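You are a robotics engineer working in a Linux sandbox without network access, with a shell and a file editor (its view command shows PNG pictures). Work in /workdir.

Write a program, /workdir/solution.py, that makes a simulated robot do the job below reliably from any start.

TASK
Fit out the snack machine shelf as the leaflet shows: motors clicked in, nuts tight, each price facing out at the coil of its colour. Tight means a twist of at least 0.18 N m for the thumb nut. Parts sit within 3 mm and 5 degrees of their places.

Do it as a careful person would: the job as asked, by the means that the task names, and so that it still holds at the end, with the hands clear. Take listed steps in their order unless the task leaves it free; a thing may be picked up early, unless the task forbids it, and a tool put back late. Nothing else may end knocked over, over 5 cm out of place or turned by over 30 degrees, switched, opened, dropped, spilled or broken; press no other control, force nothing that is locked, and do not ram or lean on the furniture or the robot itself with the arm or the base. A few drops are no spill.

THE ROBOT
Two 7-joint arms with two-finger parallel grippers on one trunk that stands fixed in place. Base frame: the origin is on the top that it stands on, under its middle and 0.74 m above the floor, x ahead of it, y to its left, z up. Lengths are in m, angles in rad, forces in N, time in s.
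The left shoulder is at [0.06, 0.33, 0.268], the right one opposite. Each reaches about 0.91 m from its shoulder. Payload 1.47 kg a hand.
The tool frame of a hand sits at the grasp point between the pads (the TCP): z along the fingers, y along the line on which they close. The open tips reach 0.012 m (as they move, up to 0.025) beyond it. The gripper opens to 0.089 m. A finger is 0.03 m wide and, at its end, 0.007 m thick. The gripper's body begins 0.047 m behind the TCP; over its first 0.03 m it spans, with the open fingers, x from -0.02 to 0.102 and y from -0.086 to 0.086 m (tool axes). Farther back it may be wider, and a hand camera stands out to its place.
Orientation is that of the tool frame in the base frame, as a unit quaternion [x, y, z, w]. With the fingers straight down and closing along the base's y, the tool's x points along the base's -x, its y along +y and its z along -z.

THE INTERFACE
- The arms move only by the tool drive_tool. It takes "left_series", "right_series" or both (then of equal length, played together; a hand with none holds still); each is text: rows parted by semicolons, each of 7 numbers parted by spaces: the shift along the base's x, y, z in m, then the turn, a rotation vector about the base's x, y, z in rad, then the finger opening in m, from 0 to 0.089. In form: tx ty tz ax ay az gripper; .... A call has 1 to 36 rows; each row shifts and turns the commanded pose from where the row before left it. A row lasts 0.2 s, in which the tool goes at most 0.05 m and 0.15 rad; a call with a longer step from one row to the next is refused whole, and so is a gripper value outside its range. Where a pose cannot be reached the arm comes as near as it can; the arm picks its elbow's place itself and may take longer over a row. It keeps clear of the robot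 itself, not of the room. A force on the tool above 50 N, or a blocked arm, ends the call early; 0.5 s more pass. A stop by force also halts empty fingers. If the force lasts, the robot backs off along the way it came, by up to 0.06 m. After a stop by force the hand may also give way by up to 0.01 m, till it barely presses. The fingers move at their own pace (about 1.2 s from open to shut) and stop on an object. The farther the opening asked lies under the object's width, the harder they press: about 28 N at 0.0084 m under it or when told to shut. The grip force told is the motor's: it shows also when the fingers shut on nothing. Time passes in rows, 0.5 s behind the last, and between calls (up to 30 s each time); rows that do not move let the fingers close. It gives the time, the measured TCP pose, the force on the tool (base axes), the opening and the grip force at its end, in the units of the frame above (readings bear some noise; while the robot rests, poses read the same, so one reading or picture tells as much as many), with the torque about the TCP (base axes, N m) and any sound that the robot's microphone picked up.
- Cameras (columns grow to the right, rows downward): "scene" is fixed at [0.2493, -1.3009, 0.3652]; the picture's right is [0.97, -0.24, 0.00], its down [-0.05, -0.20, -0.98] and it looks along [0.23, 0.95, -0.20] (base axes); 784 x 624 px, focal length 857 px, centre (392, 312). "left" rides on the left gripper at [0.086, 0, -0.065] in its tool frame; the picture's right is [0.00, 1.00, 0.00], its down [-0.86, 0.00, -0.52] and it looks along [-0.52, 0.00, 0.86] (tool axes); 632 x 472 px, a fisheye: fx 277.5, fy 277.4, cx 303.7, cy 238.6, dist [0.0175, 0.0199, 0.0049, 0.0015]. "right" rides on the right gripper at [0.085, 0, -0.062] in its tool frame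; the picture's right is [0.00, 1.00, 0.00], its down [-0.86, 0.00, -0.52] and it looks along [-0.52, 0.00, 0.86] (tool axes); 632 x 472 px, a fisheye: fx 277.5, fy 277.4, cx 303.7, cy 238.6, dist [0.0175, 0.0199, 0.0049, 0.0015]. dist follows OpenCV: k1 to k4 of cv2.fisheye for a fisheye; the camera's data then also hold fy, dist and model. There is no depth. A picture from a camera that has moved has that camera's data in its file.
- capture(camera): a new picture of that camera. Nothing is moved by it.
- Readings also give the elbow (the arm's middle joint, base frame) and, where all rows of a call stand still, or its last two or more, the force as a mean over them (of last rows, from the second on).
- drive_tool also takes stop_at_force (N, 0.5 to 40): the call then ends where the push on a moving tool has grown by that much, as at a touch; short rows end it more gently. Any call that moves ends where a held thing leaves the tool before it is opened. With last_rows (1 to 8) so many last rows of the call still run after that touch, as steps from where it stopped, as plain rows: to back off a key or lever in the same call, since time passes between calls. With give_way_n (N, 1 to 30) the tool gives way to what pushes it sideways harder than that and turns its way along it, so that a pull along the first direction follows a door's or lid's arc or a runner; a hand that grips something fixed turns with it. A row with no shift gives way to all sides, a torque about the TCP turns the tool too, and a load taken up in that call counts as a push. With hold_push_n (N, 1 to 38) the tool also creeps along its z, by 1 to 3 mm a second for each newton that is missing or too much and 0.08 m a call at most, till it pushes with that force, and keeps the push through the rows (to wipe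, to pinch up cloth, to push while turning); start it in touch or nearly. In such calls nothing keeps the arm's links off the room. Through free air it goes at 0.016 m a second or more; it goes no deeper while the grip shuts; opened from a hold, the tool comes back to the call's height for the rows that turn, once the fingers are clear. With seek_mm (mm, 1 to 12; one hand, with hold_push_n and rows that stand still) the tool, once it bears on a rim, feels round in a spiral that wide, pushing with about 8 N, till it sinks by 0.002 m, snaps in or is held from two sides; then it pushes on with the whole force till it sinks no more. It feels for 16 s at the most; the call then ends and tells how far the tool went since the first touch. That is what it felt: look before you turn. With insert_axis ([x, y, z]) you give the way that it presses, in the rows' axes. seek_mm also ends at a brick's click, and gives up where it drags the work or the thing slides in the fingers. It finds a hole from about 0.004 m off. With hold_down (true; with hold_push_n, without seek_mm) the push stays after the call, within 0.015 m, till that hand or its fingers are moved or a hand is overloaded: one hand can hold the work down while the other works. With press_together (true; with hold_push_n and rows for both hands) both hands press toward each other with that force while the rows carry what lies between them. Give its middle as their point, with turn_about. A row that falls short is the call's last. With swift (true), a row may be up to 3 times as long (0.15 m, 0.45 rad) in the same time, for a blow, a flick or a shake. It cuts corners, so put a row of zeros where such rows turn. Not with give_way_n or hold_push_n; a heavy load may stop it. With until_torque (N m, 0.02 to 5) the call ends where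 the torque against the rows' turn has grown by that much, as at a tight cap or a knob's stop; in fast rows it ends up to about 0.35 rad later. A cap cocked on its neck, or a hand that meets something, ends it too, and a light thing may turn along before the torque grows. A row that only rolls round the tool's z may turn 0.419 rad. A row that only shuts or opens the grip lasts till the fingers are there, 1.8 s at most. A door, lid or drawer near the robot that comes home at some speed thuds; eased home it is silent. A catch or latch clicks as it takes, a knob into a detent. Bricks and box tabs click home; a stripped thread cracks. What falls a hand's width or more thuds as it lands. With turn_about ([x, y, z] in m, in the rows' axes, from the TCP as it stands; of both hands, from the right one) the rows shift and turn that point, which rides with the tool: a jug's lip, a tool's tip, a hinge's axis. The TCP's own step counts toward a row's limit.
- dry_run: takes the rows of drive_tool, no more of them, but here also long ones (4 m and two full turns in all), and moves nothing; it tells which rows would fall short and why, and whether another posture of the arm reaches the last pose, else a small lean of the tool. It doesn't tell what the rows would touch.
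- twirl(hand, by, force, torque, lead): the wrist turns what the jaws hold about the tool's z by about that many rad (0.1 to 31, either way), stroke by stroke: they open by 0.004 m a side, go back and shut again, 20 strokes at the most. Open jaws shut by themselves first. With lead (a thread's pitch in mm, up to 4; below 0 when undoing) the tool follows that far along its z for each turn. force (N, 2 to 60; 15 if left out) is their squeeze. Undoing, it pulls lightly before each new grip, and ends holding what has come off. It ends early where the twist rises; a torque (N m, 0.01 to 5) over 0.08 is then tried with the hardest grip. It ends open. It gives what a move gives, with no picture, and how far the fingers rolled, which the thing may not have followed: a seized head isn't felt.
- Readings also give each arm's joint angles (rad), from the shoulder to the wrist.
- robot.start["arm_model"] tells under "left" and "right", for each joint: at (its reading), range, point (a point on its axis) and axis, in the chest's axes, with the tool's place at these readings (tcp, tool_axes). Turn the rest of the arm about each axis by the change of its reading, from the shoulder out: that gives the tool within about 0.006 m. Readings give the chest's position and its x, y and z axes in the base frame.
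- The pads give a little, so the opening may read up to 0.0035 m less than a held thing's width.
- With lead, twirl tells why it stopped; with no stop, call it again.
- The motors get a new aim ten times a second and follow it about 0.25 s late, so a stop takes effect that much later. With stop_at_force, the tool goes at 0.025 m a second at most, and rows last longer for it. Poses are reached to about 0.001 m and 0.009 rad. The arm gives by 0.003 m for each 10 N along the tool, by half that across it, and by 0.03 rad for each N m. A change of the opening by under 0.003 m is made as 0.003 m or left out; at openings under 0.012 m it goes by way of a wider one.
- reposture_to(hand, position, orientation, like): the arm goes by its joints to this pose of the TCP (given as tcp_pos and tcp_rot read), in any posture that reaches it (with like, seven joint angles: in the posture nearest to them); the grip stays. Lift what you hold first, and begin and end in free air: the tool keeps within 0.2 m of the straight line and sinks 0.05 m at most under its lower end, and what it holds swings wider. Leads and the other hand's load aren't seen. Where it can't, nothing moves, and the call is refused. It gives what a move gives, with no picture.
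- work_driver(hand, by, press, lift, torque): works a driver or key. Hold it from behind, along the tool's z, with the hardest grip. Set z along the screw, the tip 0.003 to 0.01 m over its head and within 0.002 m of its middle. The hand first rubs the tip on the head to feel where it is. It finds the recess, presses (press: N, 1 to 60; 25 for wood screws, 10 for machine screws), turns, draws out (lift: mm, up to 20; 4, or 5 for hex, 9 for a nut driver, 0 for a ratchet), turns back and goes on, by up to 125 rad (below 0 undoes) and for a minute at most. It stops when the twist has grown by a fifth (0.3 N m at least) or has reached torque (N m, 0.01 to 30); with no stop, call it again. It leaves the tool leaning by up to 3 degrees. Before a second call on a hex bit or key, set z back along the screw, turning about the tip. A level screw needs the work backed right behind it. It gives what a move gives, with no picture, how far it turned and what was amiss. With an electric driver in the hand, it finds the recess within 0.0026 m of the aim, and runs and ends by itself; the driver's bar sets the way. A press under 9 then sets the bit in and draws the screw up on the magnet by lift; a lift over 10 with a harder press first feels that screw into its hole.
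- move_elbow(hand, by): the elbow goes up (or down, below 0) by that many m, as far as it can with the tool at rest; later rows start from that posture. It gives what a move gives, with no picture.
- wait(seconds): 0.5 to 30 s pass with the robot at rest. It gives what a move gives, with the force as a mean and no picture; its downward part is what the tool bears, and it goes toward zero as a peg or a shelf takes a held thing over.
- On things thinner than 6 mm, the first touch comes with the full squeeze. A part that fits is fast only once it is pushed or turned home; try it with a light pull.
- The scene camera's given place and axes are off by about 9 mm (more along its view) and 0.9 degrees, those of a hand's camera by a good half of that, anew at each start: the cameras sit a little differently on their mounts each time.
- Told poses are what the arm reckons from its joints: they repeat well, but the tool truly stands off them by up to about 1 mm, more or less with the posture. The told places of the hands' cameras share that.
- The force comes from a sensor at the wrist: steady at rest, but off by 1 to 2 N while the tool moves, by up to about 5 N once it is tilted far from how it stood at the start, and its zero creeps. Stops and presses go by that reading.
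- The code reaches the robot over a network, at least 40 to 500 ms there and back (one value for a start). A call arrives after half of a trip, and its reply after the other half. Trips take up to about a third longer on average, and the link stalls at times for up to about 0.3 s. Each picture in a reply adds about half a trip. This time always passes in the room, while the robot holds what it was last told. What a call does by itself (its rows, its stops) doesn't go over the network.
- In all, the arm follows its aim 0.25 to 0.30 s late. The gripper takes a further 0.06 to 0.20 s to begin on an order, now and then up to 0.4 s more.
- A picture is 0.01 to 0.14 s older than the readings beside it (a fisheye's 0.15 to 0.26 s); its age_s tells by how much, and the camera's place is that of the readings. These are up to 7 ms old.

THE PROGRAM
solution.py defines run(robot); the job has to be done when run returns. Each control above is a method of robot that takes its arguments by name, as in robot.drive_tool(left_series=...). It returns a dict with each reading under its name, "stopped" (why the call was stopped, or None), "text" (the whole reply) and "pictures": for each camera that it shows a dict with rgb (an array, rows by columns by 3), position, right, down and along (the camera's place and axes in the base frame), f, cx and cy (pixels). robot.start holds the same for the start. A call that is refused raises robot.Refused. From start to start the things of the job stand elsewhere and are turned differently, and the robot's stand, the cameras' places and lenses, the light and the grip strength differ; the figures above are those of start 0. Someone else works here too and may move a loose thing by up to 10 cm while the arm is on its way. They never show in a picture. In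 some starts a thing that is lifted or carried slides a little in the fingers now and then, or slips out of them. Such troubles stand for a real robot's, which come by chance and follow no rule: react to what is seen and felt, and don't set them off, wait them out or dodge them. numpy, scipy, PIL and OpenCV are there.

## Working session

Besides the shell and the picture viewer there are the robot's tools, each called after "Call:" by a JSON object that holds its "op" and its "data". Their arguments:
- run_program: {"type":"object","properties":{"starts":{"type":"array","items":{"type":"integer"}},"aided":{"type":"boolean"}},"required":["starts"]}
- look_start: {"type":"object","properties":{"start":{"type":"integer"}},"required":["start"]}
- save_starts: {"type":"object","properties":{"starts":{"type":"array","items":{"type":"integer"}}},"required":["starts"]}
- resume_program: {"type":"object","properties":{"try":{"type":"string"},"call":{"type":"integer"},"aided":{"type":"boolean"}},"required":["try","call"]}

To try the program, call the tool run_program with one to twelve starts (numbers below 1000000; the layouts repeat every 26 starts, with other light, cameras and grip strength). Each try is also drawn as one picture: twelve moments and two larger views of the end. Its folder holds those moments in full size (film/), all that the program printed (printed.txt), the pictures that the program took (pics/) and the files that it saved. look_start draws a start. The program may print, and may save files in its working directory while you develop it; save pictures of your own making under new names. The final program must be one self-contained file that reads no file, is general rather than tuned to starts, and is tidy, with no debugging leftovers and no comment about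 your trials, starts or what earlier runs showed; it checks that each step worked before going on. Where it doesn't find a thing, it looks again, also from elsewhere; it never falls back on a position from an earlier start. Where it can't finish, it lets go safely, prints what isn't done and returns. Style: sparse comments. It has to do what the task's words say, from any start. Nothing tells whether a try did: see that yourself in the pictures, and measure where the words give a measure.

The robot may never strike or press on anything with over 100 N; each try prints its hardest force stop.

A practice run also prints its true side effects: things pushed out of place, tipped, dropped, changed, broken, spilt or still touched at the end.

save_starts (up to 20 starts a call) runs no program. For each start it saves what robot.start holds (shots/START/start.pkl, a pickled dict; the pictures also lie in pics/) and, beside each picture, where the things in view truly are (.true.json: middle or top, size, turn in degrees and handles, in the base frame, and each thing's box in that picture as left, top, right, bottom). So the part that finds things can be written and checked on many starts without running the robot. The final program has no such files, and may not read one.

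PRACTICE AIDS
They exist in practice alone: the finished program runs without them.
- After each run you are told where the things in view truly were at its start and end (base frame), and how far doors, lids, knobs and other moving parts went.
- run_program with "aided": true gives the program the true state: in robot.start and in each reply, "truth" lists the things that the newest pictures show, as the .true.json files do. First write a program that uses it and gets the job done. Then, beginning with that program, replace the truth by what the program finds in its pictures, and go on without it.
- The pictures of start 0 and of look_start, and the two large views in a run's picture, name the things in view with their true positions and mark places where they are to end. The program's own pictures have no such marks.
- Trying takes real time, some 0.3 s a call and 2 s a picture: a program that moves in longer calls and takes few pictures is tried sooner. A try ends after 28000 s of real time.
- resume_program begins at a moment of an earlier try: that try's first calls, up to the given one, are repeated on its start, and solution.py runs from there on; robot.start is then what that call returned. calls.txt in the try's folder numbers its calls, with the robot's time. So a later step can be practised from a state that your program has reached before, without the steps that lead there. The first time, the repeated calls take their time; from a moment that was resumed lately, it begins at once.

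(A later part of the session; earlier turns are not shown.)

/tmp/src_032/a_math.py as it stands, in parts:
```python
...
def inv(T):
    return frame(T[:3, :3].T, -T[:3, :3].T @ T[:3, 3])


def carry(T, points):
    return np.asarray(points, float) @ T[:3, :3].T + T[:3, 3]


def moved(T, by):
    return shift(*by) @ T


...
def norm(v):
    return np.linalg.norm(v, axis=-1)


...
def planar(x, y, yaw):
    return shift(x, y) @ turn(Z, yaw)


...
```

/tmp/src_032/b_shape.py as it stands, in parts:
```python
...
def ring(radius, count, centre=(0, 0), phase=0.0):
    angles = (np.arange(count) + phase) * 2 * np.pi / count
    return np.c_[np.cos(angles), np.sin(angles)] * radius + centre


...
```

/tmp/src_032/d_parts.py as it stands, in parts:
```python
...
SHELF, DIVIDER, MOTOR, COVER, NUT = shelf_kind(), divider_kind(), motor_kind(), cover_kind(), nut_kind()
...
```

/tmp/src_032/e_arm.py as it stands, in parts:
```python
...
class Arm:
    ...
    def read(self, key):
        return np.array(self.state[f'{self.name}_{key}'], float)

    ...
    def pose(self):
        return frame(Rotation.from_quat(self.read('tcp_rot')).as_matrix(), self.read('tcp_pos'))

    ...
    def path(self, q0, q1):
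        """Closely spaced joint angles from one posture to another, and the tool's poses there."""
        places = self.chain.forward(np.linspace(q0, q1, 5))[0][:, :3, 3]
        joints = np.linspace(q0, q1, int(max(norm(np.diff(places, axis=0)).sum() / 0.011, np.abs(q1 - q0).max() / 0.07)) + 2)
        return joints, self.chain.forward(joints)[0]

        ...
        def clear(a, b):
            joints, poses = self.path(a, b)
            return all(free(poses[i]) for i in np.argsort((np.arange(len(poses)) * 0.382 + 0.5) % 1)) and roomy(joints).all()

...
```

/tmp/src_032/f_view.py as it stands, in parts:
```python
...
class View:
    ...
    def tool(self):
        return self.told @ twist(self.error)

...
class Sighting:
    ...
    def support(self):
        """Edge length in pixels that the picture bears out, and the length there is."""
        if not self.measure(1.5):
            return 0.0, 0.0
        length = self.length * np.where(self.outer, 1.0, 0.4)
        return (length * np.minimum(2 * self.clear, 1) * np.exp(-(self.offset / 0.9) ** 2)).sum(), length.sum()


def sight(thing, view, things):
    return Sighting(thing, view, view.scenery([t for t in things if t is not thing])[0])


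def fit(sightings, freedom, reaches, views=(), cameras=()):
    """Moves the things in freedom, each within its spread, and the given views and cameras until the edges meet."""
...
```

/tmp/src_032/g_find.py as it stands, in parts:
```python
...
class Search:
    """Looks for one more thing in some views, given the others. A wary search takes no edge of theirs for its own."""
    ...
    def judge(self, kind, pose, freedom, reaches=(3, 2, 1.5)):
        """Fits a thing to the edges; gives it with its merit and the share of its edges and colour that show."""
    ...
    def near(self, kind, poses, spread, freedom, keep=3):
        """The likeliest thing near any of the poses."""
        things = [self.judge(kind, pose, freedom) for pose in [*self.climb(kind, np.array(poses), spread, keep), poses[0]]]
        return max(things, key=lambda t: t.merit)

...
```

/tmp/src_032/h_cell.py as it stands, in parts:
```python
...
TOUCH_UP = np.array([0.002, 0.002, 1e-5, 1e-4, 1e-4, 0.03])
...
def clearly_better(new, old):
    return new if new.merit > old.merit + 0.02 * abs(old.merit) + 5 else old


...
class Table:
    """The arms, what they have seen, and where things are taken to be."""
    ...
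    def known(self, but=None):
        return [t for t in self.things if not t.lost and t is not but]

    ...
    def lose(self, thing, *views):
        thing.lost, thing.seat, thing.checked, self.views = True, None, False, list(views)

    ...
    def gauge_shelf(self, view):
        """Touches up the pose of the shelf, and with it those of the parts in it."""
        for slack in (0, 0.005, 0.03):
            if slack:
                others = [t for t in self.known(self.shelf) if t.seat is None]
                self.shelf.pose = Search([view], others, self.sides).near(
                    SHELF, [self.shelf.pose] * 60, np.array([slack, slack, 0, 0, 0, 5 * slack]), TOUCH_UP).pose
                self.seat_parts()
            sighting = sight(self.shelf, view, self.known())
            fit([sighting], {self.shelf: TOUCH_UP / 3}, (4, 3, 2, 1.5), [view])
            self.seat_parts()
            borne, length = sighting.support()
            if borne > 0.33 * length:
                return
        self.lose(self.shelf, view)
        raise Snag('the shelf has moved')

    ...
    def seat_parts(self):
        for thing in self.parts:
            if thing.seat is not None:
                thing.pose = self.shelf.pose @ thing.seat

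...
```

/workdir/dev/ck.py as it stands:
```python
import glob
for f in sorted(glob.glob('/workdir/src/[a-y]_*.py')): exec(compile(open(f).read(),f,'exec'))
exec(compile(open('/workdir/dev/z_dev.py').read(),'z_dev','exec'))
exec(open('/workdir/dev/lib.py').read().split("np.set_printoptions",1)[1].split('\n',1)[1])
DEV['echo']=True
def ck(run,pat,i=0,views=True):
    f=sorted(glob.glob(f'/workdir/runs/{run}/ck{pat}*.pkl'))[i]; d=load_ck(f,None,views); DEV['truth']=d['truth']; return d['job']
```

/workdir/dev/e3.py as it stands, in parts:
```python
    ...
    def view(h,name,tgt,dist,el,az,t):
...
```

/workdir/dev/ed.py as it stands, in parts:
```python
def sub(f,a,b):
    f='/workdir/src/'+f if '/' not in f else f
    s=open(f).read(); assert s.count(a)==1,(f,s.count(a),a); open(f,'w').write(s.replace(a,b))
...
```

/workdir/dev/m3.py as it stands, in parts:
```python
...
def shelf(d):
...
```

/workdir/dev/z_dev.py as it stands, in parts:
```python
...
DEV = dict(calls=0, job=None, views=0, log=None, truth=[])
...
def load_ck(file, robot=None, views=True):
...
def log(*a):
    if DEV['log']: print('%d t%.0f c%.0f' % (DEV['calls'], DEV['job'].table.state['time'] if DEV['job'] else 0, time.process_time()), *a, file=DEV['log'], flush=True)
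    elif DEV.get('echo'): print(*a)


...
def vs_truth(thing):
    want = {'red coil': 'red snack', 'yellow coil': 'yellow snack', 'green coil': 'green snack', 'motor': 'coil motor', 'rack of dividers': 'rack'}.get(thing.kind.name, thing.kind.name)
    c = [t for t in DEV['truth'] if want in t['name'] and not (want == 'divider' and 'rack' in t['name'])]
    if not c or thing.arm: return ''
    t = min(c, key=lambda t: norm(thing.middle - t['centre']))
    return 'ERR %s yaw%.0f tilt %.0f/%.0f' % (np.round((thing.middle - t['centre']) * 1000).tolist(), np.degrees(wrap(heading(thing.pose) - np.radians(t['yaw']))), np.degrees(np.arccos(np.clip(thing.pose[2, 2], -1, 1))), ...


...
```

```bash
cd /workdir && awk '$1>=378' runs/032_start106/log.txt | grep -v "snap \(left\|right\)" | grep -v "  \. \(wait\|repos\)" | cut -c1-190
```

```text
378 t907 c103 gauge_shelf 0.60 [0.2, 0.2, 0.0] r[-0.0, 0.0, -0.2] view [-0.  -0.   0.1]
378 t907 c103 inspect thumb nut m207 l-1 e0.62 c0.80 x99  ERR [0.0, -0.0, -0.0] yaw-160 tilt 0/0 off [-0.2  0.3 -0.1] [0.0, -0.0, -0.0]
378 t907 c103 ATTEMPT 10 thumb nut
378 t907 c104 PLAN thumb nut final pick right g50 c0.4 gape44 back85 put right g50 c2.2 gape44 back85 lift28 
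381 t913 c104   . drive r 2r  [277.1, -653.6, 114.2] F [-0.6, 0.8, 0.2] op 50.5   
383 t915 c104 refit True thumb nut [0.0, -0.0, 0.0] [ 0.1 -0.1 -0. ] ERR [-0.0, -1.0, -0.0] yaw128 tilt 0/0
384 t915 c104   . drive r 1r  [277.0, -653.6, 114.0] F [-0.5, 0.6, 0.3] op 44.5   
385 t918 c104   . drive r 16r {'stop_at_force': 5} [276.9, -653.3, 53.9] F [-0.8, 0.8, 0.4] op 44.5   
386 t922 c104   . drive r 13r {'stop_at_force': 5} [276.8, -653.9, 29.8] F [-0.6, 1.1, 0.1] op 44.5   
387 t925 c104   . drive r 1r  [276.7, -653.8, 29.7] F [-0.6, 1.0, 0.3] op 25.5   
388 t926 c104   . drive r 4r {'stop_at_force': 14} [276.8, -653.5, 41.4] F [-0.8, 1.1, 0.2] op 25.5   
389 t928 c104   . drive r 19r  [485.6, -262.2, 124.9] F [-0.8, 0.8, 0.0] op 25.5   
391 t934 c104 gauge_load  [-0.2 -0.1 -0.1] [0.0, 0.0, -0.0] ERR [-0.0, 0.0, 0.0] yaw129 tilt 0/0
391 t934 c104 gauge_shelf 0.60 [-0.2, -0.1, -0.0] r[-0.0, 0.0, 0.1] view [ 0. -0.  0.]
392 t934 c104   . drive r 1r  [485.7, -262.2, 131.4] F [-0.5, 1.0, 0.3] op 25.5   
393 t935 c104   . drive r 5r {'stop_at_force': 3} [485.8, -262.1, 115.5] F [-0.7, 0.7, 0.3] op 25.5   
394 t937 c104   . drive r 9r {'stop_at_force': 3} [486.2, -262.1, 102.5] F [-0.8, 0.7, 0.8] op 25.5  stopped in row 9 (right hand): the force on the tool changed by as much as was asked; the
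394 t940 c104 lower short -0.1 off [-0.1  0.4 -0.1]
395 t940 c104   . twirl r 1r  [486.8, -262.8, 101.3] F [-0.8, 1.0, 0.3] op 38.4   fingers rolled: 9.006|strokes: 4
396 t978 c104   . drive r 2r {'stop_at_force': 8} [486.2, -261.5, 99.3] F [-0.4, 1.4, 0.0] op 38.4   
397 t979 c105   . twirl r 1r  [486.3, -261.5, 99.1] F [-0.9, 0.8, 0.3] op 38.4   fingers rolled: 9.006|strokes: 4
398 t1019 c105   . drive r 1r {'stop_at_force': 8} [486.3, -261.5, 99.1] F [-0.9, 0.6, 0.3] op 38.4   
399 t1020 c105   . twirl r 1r  [482.9, -258.4, 107.3] F [-0.6, 0.5, -0.1] op 88.2   fingers rolled: 9.006|strokes: 5
400 t1075 c105   . drive r 5r {'stop_at_force': 8} [485.2, -258.3, 106.8] F [-0.9, 0.7, 0.4] op 38.8  stopped in row 4 (right hand): the force on the tool changed by as much as was asked; th
401 t1077 c105   . twirl r 1r  [484.1, -259.0, 104.2] F [-0.7, 0.9, 0.2] op 38.0   fingers rolled: 9.006|strokes: 5
402 t1117 c105   . drive r 4r {'stop_at_force': 8} [485.4, -262.4, 99.7] F [-0.7, 0.8, 0.1] op 38.0   
403 t1118 c105   . twirl r 1r  [484.5, -258.0, 99.5] F [-0.8, 0.4, 0.2] op 37.2  the twist at the wrist rose to the torque asked for fingers rolled: 1.396|strokes: 3|stopped: the twist at th
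404 t1134 c105   . drive r 1r  [484.5, -257.9, 99.5] F [-0.8, 0.3, 0.1] op 44.5   
405 t1135 c105   . drive r 7r  [484.2, -257.8, 184.6] F [-0.6, 0.2, -0.4] op 44.5   
406 t1137 c105   . drive r 1r  [484.7, -257.7, 184.2] F [-0.8, 0.6, 0.2] op 50.5   
408 t1139 c105 gauge_shelf 0.41 [-0.4, -0.2, 0.0] r[-0.0, 0.0, -0.1] view [ 0.  -0.   0.1]
408 t1139 c105 inspect thumb nut m204 l-1 e0.54 c0.83 x100  ERR [0.0, -1.0, -0.0] yaw25 tilt 1/0 off [-2.5 -1.7 -0.1] [0.6, 1.2, -0.2]
411 t1145 c105   . drive r 2r  [492.0, -255.1, 165.2] F [-0.7, 0.5, 0.3] op 88.9   
413 t1148 c106 inspect thumb nut m417 l-1 e0.56 c0.81 x191  ERR [1.0, -1.0, -1.0] yaw26 tilt 3/0 off [-2.7 -1.5 -0.6] [2.8, -0.1, 0.9]
415 t1151 c106   . drive r 2r  [479.4, -255.1, 165.8] F [-0.7, 0.1, 0.0] op 88.9   
417 t1153 c106 inspect thumb nut m643 l-1 e0.56 c0.82 x285  ERR [0.0, -1.0, -0.0] yaw27 tilt 2/0 off [-2.7 -1.5 -0.4] [2.3, 0.1, 1.7]
417 t1153 c106 SNAG in verify it is not in its seat
417 t1153 c106 ATTEMPT 10 thumb nut
417 t1153 c107 PLAN thumb nut final pick right g31 c0.3 gape44 back85 put right g31 c0.3 gape44 back85 lift0 
420 t1160 c107   . drive r 2r  [479.8, -258.3, 180.9] F [-0.9, 0.4, 0.4] op 50.2   
422 t1163 c107 refit True thumb nut [0.0, 0.0, -0.0] [-0.1 -0.  -0. ] ERR [0.0, -1.0, -0.0] yaw27 tilt 2/0
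423 t1163 c107   . drive r 1r  [479.8, -258.3, 180.8] F [-0.8, 0.5, 0.3] op 44.1   
424 t1165 c107   . drive r 16r {'stop_at_force': 5} [482.3, -258.1, 120.7] F [-0.7, 0.3, 0.3] op 44.1   
425 t1169 c107   . drive r 14r {'stop_at_force': 5} [483.7, -258.8, 95.9] F [-0.8, 0.3, 0.6] op 44.1   
426 t1172 c107   . drive r 1r  [483.7, -258.8, 96.2] F [-2.7, 0.7, 1.4] op 24.7   
427 t1174 c107   . twirl r 1r  [483.7, -258.8, 96.1] F [-0.8, 0.3, -0.1] op 37.2  the twist at the wrist rose to the torque asked for fingers rolled: 0.017|strokes: 2|stopped: the twist at t
428 t1186 c107   . drive r 1r  [483.7, -258.8, 96.0] F [-0.9, 0.4, 0.1] op 44.5   
429 t1187 c107   . drive r 7r  [480.5, -259.0, 181.0] F [-0.7, 0.4, -0.2] op 44.5   
430 t1189 c107   . drive r 1r  [480.4, -259.0, 181.2] F [-0.7, 0.1, -0.1] op 50.5   
430 t1190 c107 ATTEMPT 11 red price tag
430 t1190 c108 PLAN red price tag final pick right g1 c0.2 gape25 back85 put right g1 c2.0 gape25 back85 lift32 
432 t1194 c108   . drive r 2r  [384.8, -522.2, 132.6] F [-0.9, 0.4, 0.2] op 50.5   
434 t1197 c108 refit True red price tag [-0.0, -0.0, 0.1] [ 0.1  0.3 -0. ] ERR [0.0, -0.0, -0.0] yaw0 tilt 0/0
435 t1197 c108   . drive r 1r  [384.7, -522.2, 132.6] F [-0.7, 0.5, 0.1] op 24.3   
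436 t1198 c108   . drive r 16r {'stop_at_force': 5} [385.2, -521.6, 72.9] F [-0.5, 0.2, 0.1] op 24.3   
437 t1202 c108   . drive r 13r {'stop_at_force': 5} [385.2, -521.4, 48.5] F [-0.5, 0.3, 0.3] op 24.3   
438 t1206 c108   . drive r 1r  [385.1, -521.3, 48.3] F [-0.7, 0.2, 0.1] op 4.9   
439 t1207 c108   . drive r 3r {'stop_at_force': 14} [384.8, -521.4, 60.8] F [-0.5, 0.3, 0.1] op 4.9   
440 t1208 c108   . drive r 20r  [275.2, -130.1, 84.9] F [-1.0, 0.2, 0.1] op 4.9   
442 t1215 c109 gauge_load  [0.  0.3 0. ] [-0.0, -0.0, 0.0] ERR [-0.0, -0.0, -0.0] yaw-0 tilt 0/0
442 t1215 c109 gauge_shelf 0.52 [-1.3, 0.1, 0.0] r[-0.0, 0.0, 0.7] view [0.1 0.  0.2]
443 t1215 c109   . drive r 1r  [275.2, -130.3, 84.9] F [-0.6, 0.5, 0.1] op 4.9   
444 t1216 c109   . drive r 5r {'stop_at_force': 12} [275.0, -130.1, 69.3] F [-0.5, 0.4, 0.1] op 4.9   
445 t1218 c109   . drive r 11r {'stop_at_force': 12} [276.6, -130.5, 64.2] F [-0.7, 0.3, 0.3] op 4.9  stopped in row 8 (right hand): the force on the tool changed by as much as was asked; th
446 t1220 c109   . drive r 9r {'stop_at_force': 12} [277.2, -130.0, 64.2] F [-0.7, 0.3, 0.8] op 4.9  stopped in row 5 (right hand): the force on the tool changed by as much as was asked; the
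447 t1222 c109   . drive r 9r {'stop_at_force': 12} [278.4, -129.7, 64.0] F [-0.9, 0.4, 0.5] op 4.9  stopped in row 5 (right hand): the force on the tool changed by as much as was asked; the
447 t1223 c109 lower short 11.0 off [-1.   2.6 11. ]
448 t1223 c109   . drive r 3r  [277.2, -130.1, 85.1] F [-0.7, 0.2, -0.1] op 4.9   
451 t1229 c109   . drive l 2r  [367.2, -93.3, 177.9] F [2.3, -1.4, 1.0] op 88.9   
456 t1238 c110   . drive l 2r  [466.2, 222.2, 360.3] F [1.9, -0.9, 0.6] op 88.9   
458 t1241 c111 gauge_load SIDE [-1.1  0.  -0.6] [-0.3, 2.2, 0.1] ERR [-0.0, 0.0, 0.0] yaw-0 tilt 2/0
458 t1241 c111 gauge_shelf 0.51 [-0.3, 0.0, 0.0] r[-0.0, 0.0, 0.1] view [0.  0.  0.3]
459 t1241 c111   . drive r 1r  [274.7, -133.5, 84.6] F [-0.6, 0.1, -0.3] op 4.9   
460 t1242 c111   . drive r 5r {'stop_at_force': 12} [274.7, -133.2, 69.0] F [-0.6, 0.4, -0.1] op 4.9   
461 t1244 c111   . drive r 11r {'stop_at_force': 12} [275.5, -131.7, 64.7] F [-0.5, 0.7, 0.4] op 4.9  stopped in row 7 (right hand): the force on the tool changed by as much as was asked; th
462 t1246 c111   . drive r 9r {'stop_at_force': 12} [275.9, -131.6, 64.6] F [-0.6, 0.1, 0.9] op 4.9  stopped in row 5 (right hand): the force on the tool changed by as much as was asked; the
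463 t1248 c111   . drive r 9r {'stop_at_force': 12} [276.4, -130.3, 64.5] F [-0.7, 0.3, 0.0] op 4.9  stopped in row 5 (right hand): the force on the tool changed by as much as was asked; the
463 t1250 c111 lower short 12.1 off [-2.3  0.8 12.1]
464 t1250 c111   . drive r 2r  [275.2, -130.9, 84.7] F [-0.4, 0.5, 0.0] op 4.9   
467 t1254 c111   . drive l 2r  [364.9, -91.7, 178.2] F [2.7, -1.5, 0.7] op 88.9   
472 t1261 c112   . drive l 2r  [465.9, 221.4, 360.1] F [2.3, -0.8, 0.5] op 88.9   
474 t1264 c112 gauge_load SIDE [-0. -0. -0.] [-0.0, -0.0, -0.0] ERR [-0.0, 1.0, 1.0] yaw-0 tilt 0/2
474 t1264 c112 gauge_shelf 0.48 [-0.2, 0.2, 0.0] r[-0.0, 0.0, 0.1] view [0.  0.  0.2]
475 t1264 c112   . drive r 1r  [275.3, -133.7, 84.4] F [-0.5, 0.5, 0.2] op 4.9   
476 t1265 c112   . drive r 5r {'stop_at_force': 12} [274.6, -133.2, 69.1] F [-0.4, 0.1, 0.2] op 4.9   
477 t1267 c112   . drive r 10r {'stop_at_force': 12} [276.8, -132.0, 67.4] F [-0.7, -0.4, 1.5] op 4.9  stopped in row 5 (right hand): the force on the tool changed by as much as was asked; t
478 t1269 c112   . drive r 11r {'stop_at_force': 12} [277.3, -131.7, 67.3] F [-0.1, 0.4, 0.8] op 4.9  stopped in row 5 (right hand): the force on the tool changed by as much as was asked; th
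479 t1270 c112   . drive r 11r {'stop_at_force': 12} [277.3, -131.5, 67.3] F [-0.5, 0.5, 0.3] op 4.9  stopped in row 5 (right hand): the force on the tool changed by as much as was asked; th
479 t1272 c112 lower short 15.0 off [-1.2  1.8 15. ]
480 t1272 c112   . drive r 5r {'hold_push_n': 10, 'seek_mm': 4} [282.4, -132.4, 51.9] F [-0.3, 0.2, 0.5] op 4.9  stopped in row 5 (right hand): it sank and bears again, or is held from two s
481 t1279 c112   . drive r 1r  [282.5, -132.3, 51.8] F [-0.3, 0.3, 0.1] op 24.7   
482 t1280 c112   . drive r 7r  [280.4, -134.7, 136.7] F [-0.5, 0.2, -0.2] op 24.7   
483 t1282 c112   . drive r 1r  [280.7, -134.6, 136.9] F [-0.4, 0.4, -0.1] op 50.2   
486 t1290 c113   . drive r 2r  [238.4, -114.8, 112.1] F [-0.6, 0.4, -0.1] op 88.9   
488 t1292 c113 gauge_shelf 0.58 [0.2, -0.7, 0.0] r[-0.0, -0.0, 0.0] view [0.1 0.  0.3]
488 t1292 c113 inspect red price tag m186 l-1 e0.54 c0.37 x222  ERR [-8.0, 3.0, 4.0] yaw-0 tilt 0/0 off [-1.4  0.7  0.2] [0.2, 0.1, -0.1]
488 t1292 c113 ATTEMPT 12 yellow price tag
488 t1292 c114 PLAN yellow price tag final pick right g1 c0.2 gape25 back85 put right g1 c2.3 gape17 back85 lift32 
492 t1299 c114   . drive r 2r  [282.8, -479.5, 133.6] F [-0.7, 0.5, -0.2] op 50.2   
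494 t1301 c114 refit True yellow price tag [-0.0, -0.0, 0.2] [-0.3 -0.1 -0. ] ERR [0.0, -0.0, -0.0] yaw0 tilt 0/0
495 t1301 c114   . drive r 1r  [283.1, -478.8, 133.5] F [-0.5, 0.4, 0.0] op 24.7   
496 t1303 c114   . drive r 16r {'stop_at_force': 5} [283.4, -479.4, 71.6] F [-0.3, 0.6, 0.0] op 24.7   
497 t1307 c114   . drive r 12r {'stop_at_force': 5} [282.5, -479.5, 48.1] F [-0.4, 0.3, 0.1] op 24.7   
498 t1310 c114   . drive r 1r  [283.7, -479.6, 48.0] F [-0.2, 0.4, -0.1] op 4.9   
499 t1312 c114   . drive r 4r {'stop_at_force': 14} [283.1, -479.1, 60.5] F [0.1, 0.3, -0.1] op 4.9   
500 t1313 c114   . drive r 2r  [283.3, -479.5, 110.9] F [-0.4, 0.3, -0.2] op 4.9   
503 t1318 c114   . drive r 3r  [267.7, -202.8, 84.1] F [-0.1, 0.5, 0.1] op 4.9   
505 t1320 c114 gauge_load  [ 0.   0.2 -0. ] [0.0, 0.0, 0.0] ERR [-0.0, -0.0, -0.0] yaw-0 tilt 0/0
505 t1320 c114 gauge_shelf 0.77 [-0.2, -1.2, -0.0] r[-0.0, 0.0, -0.0] view [ 0.  -0.1  0. ]
506 t1320 c114   . drive r 1r  [266.9, -202.4, 84.7] F [-0.1, 0.2, 0.2] op 4.9   
507 t1321 c115   . drive r 5r {'stop_at_force': 12} [267.1, -201.9, 69.5] F [-0.3, 0.2, 0.0] op 4.9   
508 t1323 c115   . drive r 11r {'stop_at_force': 12} [267.2, -202.1, 52.9] F [-0.3, 0.2, 0.4] op 4.9  stopped in row 11 (right hand): the force on the tool changed by as much as was asked; t
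508 t1326 c115 lower short 0.4 off [-0.   0.3  0.4]
509 t1326 c115   . drive r 1r  [267.2, -202.2, 52.9] F [-0.2, 0.1, -0.1] op 16.7   
510 t1327 c115   . drive r 8r  [266.9, -203.1, 138.2] F [-0.2, 0.3, -0.2] op 16.7   
511 t1330 c115   . drive r 1r  [267.1, -203.0, 138.0] F [-0.3, 0.2, 0.0] op 50.2   
514 t1336 c115   . drive r 2r  [306.7, -202.1, 112.3] F [-0.3, 0.6, -0.1] op 88.9   
516 t1339 c115 gauge_shelf 0.52 [0.4, -0.5, 0.0] r[-0.0, -0.0, -0.1] view [ 0.3 -0.   0.3]
516 t1339 c115 inspect yellow price tag m153 l-1 e0.29 c0.63 x107  ERR [-4.0, -0.0, -10.0] yaw0 tilt 175/0 off [ 0.5 -3.3 -9.2] [-175.1, -1.3, -3.1]
519 t1343 c116   . drive r 2r  [237.9, -174.5, 111.7] F [-0.6, 0.5, 0.0] op 88.9   
521 t1345 c116 inspect yellow price tag m384 l-1 e0.67 c0.40 x328  ERR [0.0, 0.0, -0.0] yaw-1 tilt 0/0 off [-0.4  0.8  0.1] [-0.2, -0.1, -0.3]
521 t1345 c116 ATTEMPT 13 green price tag
521 t1345 c117 PLAN green price tag final pick right g2 c1.1 gape25 back85 put right g2 c2.8 gape17 back85 lift32 
525 t1351 c117   . drive r 2r  [347.9, -467.5, 129.8] F [-0.3, 0.5, 0.1] op 50.2   
527 t1354 c117 refit True green price tag [0.0, 0.0, 1.9] [-0.5  0.2  0. ] ERR [-0.0, -0.0, 0.0] yaw2 tilt 0/0
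528 t1354 c117   . drive r 1r  [347.9, -467.5, 129.8] F [-0.3, 0.6, 0.2] op 24.7   
529 t1356 c117   . drive r 16r {'stop_at_force': 5} [338.3, -487.0, 72.1] F [-0.3, 0.6, -0.2] op 24.7   
530 t1359 c117   . drive r 13r {'stop_at_force': 5} [337.0, -494.9, 50.6] F [-0.2, 0.5, 0.1] op 24.7   
531 t1363 c117   . drive r 1r  [336.9, -494.8, 50.4] F [-0.3, 0.4, 0.1] op 4.9   
532 t1364 c117   . drive r 3r {'stop_at_force': 14} [336.7, -494.6, 62.1] F [-0.9, 0.5, -0.6] op 4.9   
533 t1366 c117   . drive r 1r  [336.8, -494.5, 75.3] F [-0.2, 0.3, 0.0] op 4.9   
536 t1370 c117   . drive r 4r  [260.0, -267.5, 86.1] F [-0.4, 0.6, 0.2] op 4.9   
538 t1372 c117 gauge_load  [0.1 0.1 0. ] [0.0, -0.0, 0.0] ERR [0.0, -1.0, -0.0] yaw-0 tilt 0/1
538 t1372 c117 gauge_shelf 0.56 [-0.0, 0.3, 0.0] r[-0.0, -0.0, 0.1] view [ 0.  -0.   0.1]
539 t1372 c117   . drive r 1r  [261.0, -267.7, 87.0] F [0.1, 0.3, -0.1] op 4.9   
540 t1374 c117   . drive r 5r {'stop_at_force': 12} [260.8, -268.7, 71.9] F [-0.2, 0.3, 0.1] op 4.9   
541 t1376 c117   . drive r 11r {'stop_at_force': 12} [260.7, -267.5, 55.2] F [-0.9, 0.2, 1.0] op 4.9  stopped in row 11 (right hand): the force on the tool changed by as much as was asked; t
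541 t1379 c117 lower short 0.1 off [-0.5  0.   0.1]
542 t1379 c117   . drive r 1r  [260.7, -267.5, 55.1] F [-0.5, 0.3, 0.3] op 16.7   
543 t1380 c117   . drive r 8r  [262.5, -238.7, 135.7] F [-0.3, 1.0, 0.4] op 16.7   
544 t1382 c117   . drive r 1r  [262.5, -238.8, 135.4] F [-0.3, 0.2, 0.0] op 50.2   
546 t1386 c118   . drive r 2r  [299.8, -274.4, 112.2] F [-0.5, 0.5, 0.3] op 88.9   
548 t1389 c118 gauge_shelf 0.53 [0.2, -0.2, 0.0] r[-0.0, 0.0, -0.2] view [ 0.1 -0.   0.1]
548 t1389 c118 inspect green price tag m65 l-1 e0.49 c0.13 x105  ERR [-0.0, -1.0, -1.0] yaw-0 tilt 0/0 off [-0.3  0.3 -0.6] [-0.0, -0.1, -0.0]
549 t1389 c118   . drive r 3r  [299.7, -274.2, 200.3] F [-0.4, 0.8, 0.2] op 88.9   
549 t1391 c118 END done 14 MB 224
```

```bash
cd /workdir && sed -n '/^class View/,$p' src/f_view.py
```

```text
class View:
    def __init__(self, camera, picture, arm, other_hand):
        self.camera, self.arm, self.opening, self.other_hand = camera, arm, float(arm.read('opening')), other_hand
        told = frame(Rotation.from_matrix(np.c_[picture['right'], picture['down'], picture['along']]).as_matrix(),
                     picture['position']) @ inv(MOUNT)
        self.told = arm.pose @ twist(untwist(inv(arm.pose) @ told) * (0.3, 0.3, 0.3, 0.7, 0.7, 0.7))
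        self.error, self.layers, self.tints, self.edges = np.zeros(6), {}, None, None
        self.image = cv2.GaussianBlur(picture['rgb'], (0, 0), 0.6)

    @property
    def tool(self):
        return self.told @ twist(self.error)

    @property
    def pose(self):
        return self.tool @ self.camera.mount

    def origin(self, holder):
        """The base frame, or the tool frame of a holding arm, in the camera's frame."""
        if holder is self.arm:
            return inv(self.camera.mount)
        return inv(self.pose) if holder is None else inv(self.pose) @ holder.pose

    def seen(self, thing):
        return self.origin(thing.arm) @ thing.pose

    @staticmethod
    def weight(kind, T):
        """Keeps a near view from drowning the others."""
        return norm(T[..., :3, :3] @ kind.mark + T[..., :3, 3]) / 0.3

    def scenery(self, things, hand=True):
        """Depth and colour of what is known to be in the picture, the hands included."""
        camera = self.camera
        depth, colour = np.full(len(camera.rays), 9.0, np.float32), np.full(len(camera.rays), WOOD, np.uint8)
        for thing in [*things, self.other_hand]:
            T = self.seen(thing)
            if thing not in self.layers or np.abs(self.layers[thing][0] - T).max() > 0.0015:
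                self.layers[thing] = T, camera.cast(thing.kind.shape.solids, T)
            cells, depths, colours = self.layers[thing][1]
            front = depths < depth[cells]
            depth[cells[front]], colour[cells[front]] = depths[front], colours[front]
        if hand:
            cells, depths = camera.hand(self.opening)
            front = depths < depth[cells]
            depth[cells[front]], colour[cells[front]] = depths[front], UNSEEN
        depth[camera.rim], colour[camera.rim] = 0, UNSEEN
        return depth, colour

    def edges_near(self, pixels, along, reach):
        """The offset across each edge to the best step in the picture, and how clear that step is."""
        across = np.c_[-along[:, 1], along[:, 0]]
        steps = np.arange(-reach - 1, reach + 1.01, 0.5)
        profile = 0
        for slide in (-1.2, 0, 1.2):
            grid = ((pixels + slide * along)[:, None] + steps[:, None] * across[:, None]).astype(np.float32)
            profile = profile + cv2.remap(self.image, grid, None, cv2.INTER_CUBIC).astype(np.float32) / 3
        slope, steps = norm(profile[:, 2:] - profile[:, :-2]), steps[1:-1]
        peak = (slope[:, 1:-1] >= slope[:, 2:]) & (slope[:, 1:-1] > slope[:, :-2])
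        merit = np.where(peak, np.sqrt(slope[:, 1:-1]) * np.exp(-0.5 * (steps[1:-1] / (0.8 * reach)) ** 2), 0)
        best, rows = merit.argmax(1) + 1, np.arange(len(pixels))
        a, b, c = slope[rows, best - 1], slope[rows, best], slope[rows, best + 1]
        clear = np.clip((b - 4) / 14, 0, 1) * peak.any(1)
        return across, np.where(clear > 0, steps[best] + 0.25 * (a - c) / np.minimum(a - 2 * b + c, -1e-6), 0), clear


# ---------------------------------------------------------------- fitting shapes to edges

LYING = np.array([0.02, 0.02, 1e-5, 1e-4, 1e-4, 0.3])
FREE = np.array([0.02, 0.02, 0.02, 0.3, 0.3, 0.3])
WOBBLE = np.array([2e-4, 2e-4, 2e-4, 7e-4, 7e-4, 7e-4])
MOUNTING = np.array([0.01, 0.01, 0.015, 0.015, 0.015, 0.015])


def outline(view, shape, T, depth):
    """Visible edge points of a shape at T in the camera's frame: points, tangents and which lie on its outline."""
    eye = inv(T)[:3, 3]
    facing = (np.einsum('nkd,nd->nk', shape.sides, unit(eye - shape.points)) > 0.02).sum(1)
    pick = np.where(shape.sharp, facing > 0, facing == 1)
    points, tangents, outer = shape.points[pick], shape.tangents[pick], facing[pick] == 1
    if len(shape.wire):
        runs = shape.wire_runs
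        aside = np.cross(runs, unit(eye - shape.wire))
        pick = norm(aside) > 0.5
        points = np.vstack([points] + [shape.wire[pick] + s * shape.wire_radius * unit(aside[pick]) for s in (1, -1)])
        tangents, outer = np.vstack([tangents, runs[pick], runs[pick]]), np.r_[outer, np.ones(2 * pick.sum(), bool)]
    P = carry(T, points)
    pick = np.flatnonzero(norm(P) < depth[view.camera.cells(view.camera.project(P))] + 0.004)
    pick = pick[~shape.hides(eye, points[pick])]
    return points[pick], tangents[pick], outer[pick]


class Sighting:
    """A thing's edges in one view, as far as they lie before the depth of everything else."""

    def __init__(self, thing, view, depth):
        self.thing, self.view = thing, view
        self.depth = cv2.erode(depth.reshape(view.camera.grid_shape), np.ones((3, 3), np.uint8)).ravel()
        self.chosen, self.slack = None, 0.02 if thing.kind is SHELF else 0.004

    def measure(self, reach):
        T, camera = self.view.seen(self.thing), self.view.camera
        if self.chosen is None or np.abs(self.chosen[0] - T)[:3].max() > self.slack:
            self.chosen = T, outline(self.view, self.thing.kind.shape, T, self.depth)
        self.points, tangents, self.outer = self.chosen[1]
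        if not len(self.points):
            return False
        self.P = carry(T, self.points)
        pixels = camera.project(self.P)
        run = (camera.project(self.P + 1e-4 * tangents @ T[:3, :3].T) - pixels) / 1e-4
        across, self.offset, self.clear = self.view.edges_near(pixels, unit(run), reach)
        self.length = norm(run) * self.thing.kind.shape.step
        self.pull = np.stack([((camera.project(self.P + 1e-5 * e) - pixels) * across).sum(1) / 1e-5 for e in (X, Y, Z)], 1)
        return True

    def support(self):
        """Edge length in pixels that the picture bears out, and the length there is."""
        if not self.measure(1.5):
            return 0.0, 0.0
        length = self.length * np.where(self.outer, 1.0, 0.4)
        return (length * np.minimum(2 * self.clear, 1) * np.exp(-(self.offset / 0.9) ** 2)).sum(), length.sum()


def sight(thing, view, things):
    return Sighting(thing, view, view.scenery([t for t in things if t is not thing])[0])


def fit(sightings, freedom, reaches, views=(), cameras=()):
    """Moves the things in freedom, each within its spread, and the given views and cameras until the edges meet."""
    keys = [*freedom, *views, *cameras]
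    blocks = {key: slice(6 * i, 6 * i + 6) for i, key in enumerate(keys)}
    prior = np.concatenate([*freedom.values()] + [WOBBLE] * len(views) + [MOUNTING] * len(cameras)) ** -2.0
    state = np.concatenate([np.zeros(6 * len(freedom))] + [gear.error for gear in keys[len(freedom):]])
    for reach in reaches:
        terms = []
        for s in sightings:
            if not s.measure(reach):
                continue
            view, thing, parts = s.view, s.thing, {}
            if thing in freedom:
                pull = s.pull @ (view.seen(thing) @ inv(thing.pose))[:3, :3]
                parts[thing] = np.c_[pull, np.cross(carry(thing.pose, s.points) - thing.middle, pull)]
            if view in views and thing.arm is not view.arm:
                pull = s.pull @ view.camera.mount[:3, :3].T
                parts[view] = -np.c_[pull, np.cross(carry(view.camera.mount, s.P), pull)]
            if view.camera in cameras:
                parts[view.camera] = -np.c_[s.pull, np.cross(s.P, s.pull)]
            if parts:
                terms.append((np.r_[tuple(blocks[k] for k in parts)], np.hstack(list(parts.values())),
                              s.offset, s.clear * np.minimum(s.length / 3, 1)))
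        step = np.zeros(len(state))
        for k in range(5):
            normal, target = np.diag(prior), -prior * state
            for columns, J, offset, weight in terms:
                weighted = J.T * weight / (1 + ((offset - J @ step[columns]) / max(0.5, 0.7 * reach * 0.7 ** k)) ** 2) ** 2
                normal[np.ix_(columns, columns)] += weighted @ J
                target[columns] += weighted @ offset
            step = np.linalg.solve(normal, target)
        state += step
        for t in freedom:
            t.pose = shift(*t.middle) @ twist(step[blocks[t]]) @ shift(*-t.middle) @ t.pose
        for gear in keys[len(freedom):]:
            gear.error = state[blocks[gear]].copy()


def finger_sighting(view):
    fingers = Thing(Kind('fingers', BLACK, finger_shape(view.opening)), np.eye(4))
    fingers.arm = view.arm
    sighting = Sighting(fingers, view, view.scenery([], hand=False)[0])
    points, tangents, outer = outline(view, fingers.kind.shape, inv(MOUNT), sighting.depth)
    keep = outer & (points[:, 2] > tip(view.opening) - 0.026)
    sighting.chosen, sighting.slack = (np.eye(4), (points[keep], tangents[keep], outer[keep])), np.inf
    return sighting


def centre_on_fingers(camera, views):
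    """Finds the camera's shift on its mount from the dark outline of the fingers."""
    span = np.arange(-10, 11) * 0.002
    shifts = np.array(list(itertools.product(span, span, 1.5 * span)), np.float32)
    merit = np.zeros(len(shifts))
    for view in views:
        sighting = finger_sighting(view)
        points, tangents, _ = sighting.chosen[1]
        outward = unit(np.cross(tangents, MOUNT[:3, 3] - points)) * 0.8 * MM
        outward[sighting.thing.kind.shape.hides(MOUNT[:3, 3], 2 * (points + outward / 4) - MOUNT[:3, 3])] *= -1
        light = cv2.GaussianBlur(np.log(view.image.mean(2, dtype=np.float32) + 12), (0, 0), 1.2)
        for part in np.array_split(np.arange(len(shifts)), 8):
            outside, inside = (cv2.remap(light, camera.project(carry(inv(MOUNT), points + s * outward).astype(np.float32)
                                                               - shifts[part, None]), None, cv2.INTER_LINEAR) for s in (1, -1))
            merit[part] += np.clip(outside - inside, -0.3, 0.8).sum(1)
    camera.error, camera.doubt = np.r_[shifts[merit.argmax()], 0, 0, 0], 0.003
```

```bash
cd /workdir && cat > dev/t40.py <<'EOF'
exec(open('/workdir/dev/ck.py').read())
DEV['echo']=False
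import re,time,sys
cases=[]
for run in sorted(glob.glob('/workdir/runs/03[12]_*')):
    for l in open(run+'/log.txt'):
        if 'gauge_shelf' in l and 'SNAG' not in l:
            f=run+'/ck%04d_snap.pkl'%int(l.split()[0])
            if os.path.exists(f): cases.append(f)
rng=np.random.default_rng(1); cases=[cases[i] for i in rng.permutation(len(cases))[:int(sys.argv[1])]]
old=Table.gauge_shelf
def newA(self, view):
    search = Search([view], self.known(self.shelf), self.sides)
    kept = search.judge(SHELF, self.shelf.pose, TOUCH_UP / 3, (4,3,2,1.5))
    found = search.near(SHELF, [self.shelf.pose] * 60, np.array([0.004, 0.004, 0, 0, 0, 0.02]), TOUCH_UP)
    self.shelf.pose = clearly_better(found, kept).pose
    self.seat_parts(); old(self, view)
def newB(self, view):
    search = Search([view], self.known(self.shelf), self.sides)
    kept = search.judge(SHELF, self.shelf.pose, TOUCH_UP / 3, (4,3,2,1.5))
    found = max((search.judge(SHELF, moved(self.shelf.pose, (*step, 0)), TOUCH_UP, (6,4,3,2,1.5)) for step in ring(0.003, 6)), key=lambda t: t.merit)
    self.shelf.pose = clearly_better(found, kept).pose
    self.seat_parts(); old(self, view)
def newC(self, view):
    search = Search([view], self.known(self.shelf), self.sides)
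    kept = search.judge(SHELF, self.shelf.pose, TOUCH_UP / 3, (4,3,2,1.5))
    found = max((search.judge(SHELF, moved(self.shelf.pose, (*step, 0)), TOUCH_UP, (8,6,4,3,2,1.5)) for step in [*ring(0.0025, 6), *ring(0.005,10)]), key=lambda t: t.merit)
    self.shelf.pose = clearly_better(found, kept).pose
    self.seat_parts(); old(self, view)
res={}
for f in cases:
    d=load_ck(f,None,False); tb=d['job'].table
    class U: pass
    d=load_ck(f,None,True); tb=d['job'].table; view=tb.views[-1]; e0=view.error.copy(); P0=tb.shelf.pose.copy()
    old(tb,view); ref=inv(view.tool)@tb.shelf.pose; R0=tb.shelf.pose.copy()
    pt=carry(inv(R0),view.tool[:3,3]); pt=np.clip(pt,(-0.1,-0.12,0),(0.1,0.11,0.03))
    for trial in range(3):
        pert=planar(*rng.normal(0,0.002,2),rng.normal(0,0.012)) if trial else np.eye(4)
        for name,fn in (('old',old),('A',newA),('B',newB),('C',newC)):
            view.error=e0.copy(); view.layers.clear(); tb.shelf.pose=P0@pert; tb.shelf.lost=False; tb.views=[view]; tb.seat_parts(); t=time.time()
            try: fn(tb,view); err=norm(carry(inv(view.tool)@tb.shelf.pose,pt)-carry(ref,pt))*1000
            except Snag: err=99
            res.setdefault((name,trial>0),[]).append((err,time.time()-t))
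            if not trial and err>0.7: print(f[-35:],name,'%.1f'%err,flush=True)
for k,v in sorted(res.items()):
    v=np.array(v); print(k,len(v),'>0.7: %d  >1.5: %d  max %.1f  med %.2f  t %.2f'%((v[:,0]>0.7).sum(),(v[:,0]>1.5).sum(),v[:,0].max(),np.median(v[:,0]),v[:,1].mean()))
EOF
OMP_NUM_THREADS=1 timeout 560 python3 dev/t40.py 40
```

```text
ir/runs/032_start65/ck0453_snap.pkl A 1.2
ir/runs/032_start65/ck0453_snap.pkl B 1.2
ir/runs/032_start65/ck0453_snap.pkl C 1.2
r/runs/032_start106/ck0408_snap.pkl A 3.1
r/runs/032_start106/ck0408_snap.pkl B 3.1
r/runs/032_start106/ck0408_snap.pkl C 3.1
('A', False) 40 >0.7: 2  >1.5: 1  max 3.1  med 0.03  t 0.19
('A', True) 80 >0.7: 15  >1.5: 15  max 99.0  med 0.04  t 0.18
('B', False) 40 >0.7: 2  >1.5: 1  max 3.1  med 0.02  t 0.35
('B', True) 80 >0.7: 4  >1.5: 3  max 3.1  med 0.03  t 0.36
('C', False) 40 >0.7: 2  >1.5: 1  max 3.1  med 0.02  t 0.92
('C', True) 80 >0.7: 2  >1.5: 2  max 3.1  med 0.03  t 0.91
('old', False) 40 >0.7: 0  >1.5: 0  max 0.0  med 0.00  t 0.07
('old', True) 80 >0.7: 28  >1.5: 24  max 99.0  med 0.14  t 0.07
```

```bash
cd /workdir && cp -r src /tmp/src_033a && python3 - <<'EOF'
exec(open('/workdir/dev/ed.py').read())
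sub('h_cell.py','''        for slack in (0, 0.005, 0.03):
            if slack:
                others = [t for t in self.known(self.shelf) if t.seat is None]
                self.shelf.pose = Search([view], others, self.sides).near(
                    SHELF, [self.shelf.pose] * 60, np.array([slack, slack, 0, 0, 0, 5 * slack]), TOUCH_UP).pose
                self.seat_parts()
            sighting = sight(self.shelf, view, self.known())
            fit([sighting], {self.shelf: TOUCH_UP / 3}, (4, 3, 2, 1.5), [view])
            self.seat_parts()
            borne, length = sighting.support()
            if borne > 0.33 * length:
                return
        self.lose(self.shelf, view)
''','''        shelf = self.shelf
        for slack in (0, 0.01, 0.03):
            if slack:
                shelf.pose = Search([view], [t for t in self.known(shelf) if t.seat is None], self.sides).near(
                    SHELF, [shelf.pose] * 60, np.array([slack, slack, 0, 0, 0, 5 * slack]), TOUCH_UP).pose
                self.seat_parts()
            search = Search([view], self.known(shelf), self.sides)
            pushed = max((search.judge(SHELF, moved(shelf.pose, (*push, 0)), TOUCH_UP, (8, 6, 4, 3, 2, 1.5))
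                          for push in (*ring(0.0025, 6), *ring(0.005, 10))), key=lambda t: t.merit)
            shelf.pose = clearly_better(pushed, search.judge(SHELF, shelf.pose, TOUCH_UP / 3, (4, 3, 2, 1.5))).pose
            sighting = sight(shelf, view, self.known())
            fit([sighting], {shelf: TOUCH_UP / 3}, (3, 2, 1.5), [view])
            self.seat_parts()
            borne, length = sighting.support()
            if borne > 0.33 * length:
                return
        self.lose(shelf, view)
''')
EOF
cat > dev/t41.py <<'EOF'
exec(open('/workdir/dev/ck.py').read())
DEV['echo']=False
import re,time,sys
cases=[]
for run in sorted(glob.glob('/workdir/runs/03[012]_*')+glob.glob('/workdir/runs/029_*')):
    if not os.path.exists(run+'/log.txt'): continue
    for l in open(run+'/log.txt'):
        if 'gauge_shelf' in l and 'SNAG' not in l:
            f=run+'/ck%04d_snap.pkl'%int(l.split()[0])
            if os.path.exists(f): cases.append(f)
cases=cases[int(sys.argv[1])::2]; print(len(cases))
def old(self,view):
    s=sight(self.shelf, view, self.known()); fit([s], {self.shelf: TOUCH_UP / 3}, (4, 3, 2, 1.5), [view]); self.seat_parts()
sup=lambda: (lambda a,b:a/(b+1))(*sight(tb.shelf,view,tb.known()).support())
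errs=[]
for f in cases:
    try: d=load_ck(f,None,True)
    except Exception as e: continue
    tb=d['job'].table; view=tb.views[-1]; e0=view.error.copy(); P0=tb.shelf.pose.copy(); DEV['truth']=d['truth']
    old(tb,view); ref=inv(view.tool)@tb.shelf.pose; R0=tb.shelf.pose.copy(); s0=sup(); t0=vs_truth(tb.shelf)
    pt=carry(inv(R0),view.tool[:3,3]); pt=np.clip(pt,(-0.1,-0.12,0),(0.1,0.11,0.03))
    view.error=e0.copy(); view.layers.clear(); tb.shelf.pose=P0; tb.seat_parts()
    try: tb.gauge_shelf(view); err=norm(carry(inv(view.tool)@tb.shelf.pose,pt)-carry(ref,pt))*1000
    except Snag: err=99
    errs.append(err)
    if err>0.5: print(f[-30:],'%.1f'%err,'%.2f -> %.2f'%(s0,sup()),t0,'->',vs_truth(tb.shelf),flush=True)
print(len(errs),np.percentile(errs,[50,90,99]))
EOF
(OMP_NUM_THREADS=1 timeout 560 python3 dev/t41.py 0 > /tmp/a0 2>&1 &) ; OMP_NUM_THREADS=1 timeout 560 python3 dev/t41.py 1 > /tmp/a1 2>&1; sleep 5; cat /tmp/a0 /tmp/a1
```

```text
79
s/032_start106/ck0408_snap.pkl 3.2 0.41 -> 0.61 ERR [2.0, -2.0, -1.0] yaw-1 tilt 0/0 -> ERR [-0.0, -0.0, -1.0] yaw-0 tilt 0/0
s/032_start106/ck0458_snap.pkl 1.9 0.50 -> 0.73 ERR [2.0, -0.0, -1.0] yaw-0 tilt 0/0 -> ERR [1.0, -0.0, -1.0] yaw-0 tilt 0/0
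ns/032_start75/ck0162_snap.pkl 2.4 0.58 -> 0.63 ERR [1.0, -0.0, -1.0] yaw0 tilt 0/0 -> ERR [-0.0, 2.0, -1.0] yaw-0 tilt 0/0
78 [0.02 0.11 2.63]
79
s/032_start106/ck0442_snap.pkl 1.9 0.52 -> 0.76 ERR [2.0, -1.0, -1.0] yaw-0 tilt 0/0 -> ERR [1.0, -0.0, -1.0] yaw-0 tilt 0/0
s/032_start106/ck0474_snap.pkl 1.8 0.48 -> 0.74 ERR [3.0, -0.0, -1.0] yaw-0 tilt 0/0 -> ERR [1.0, -0.0, -1.0] yaw-0 tilt 0/0
78 [0.03 0.11 1.83]
```

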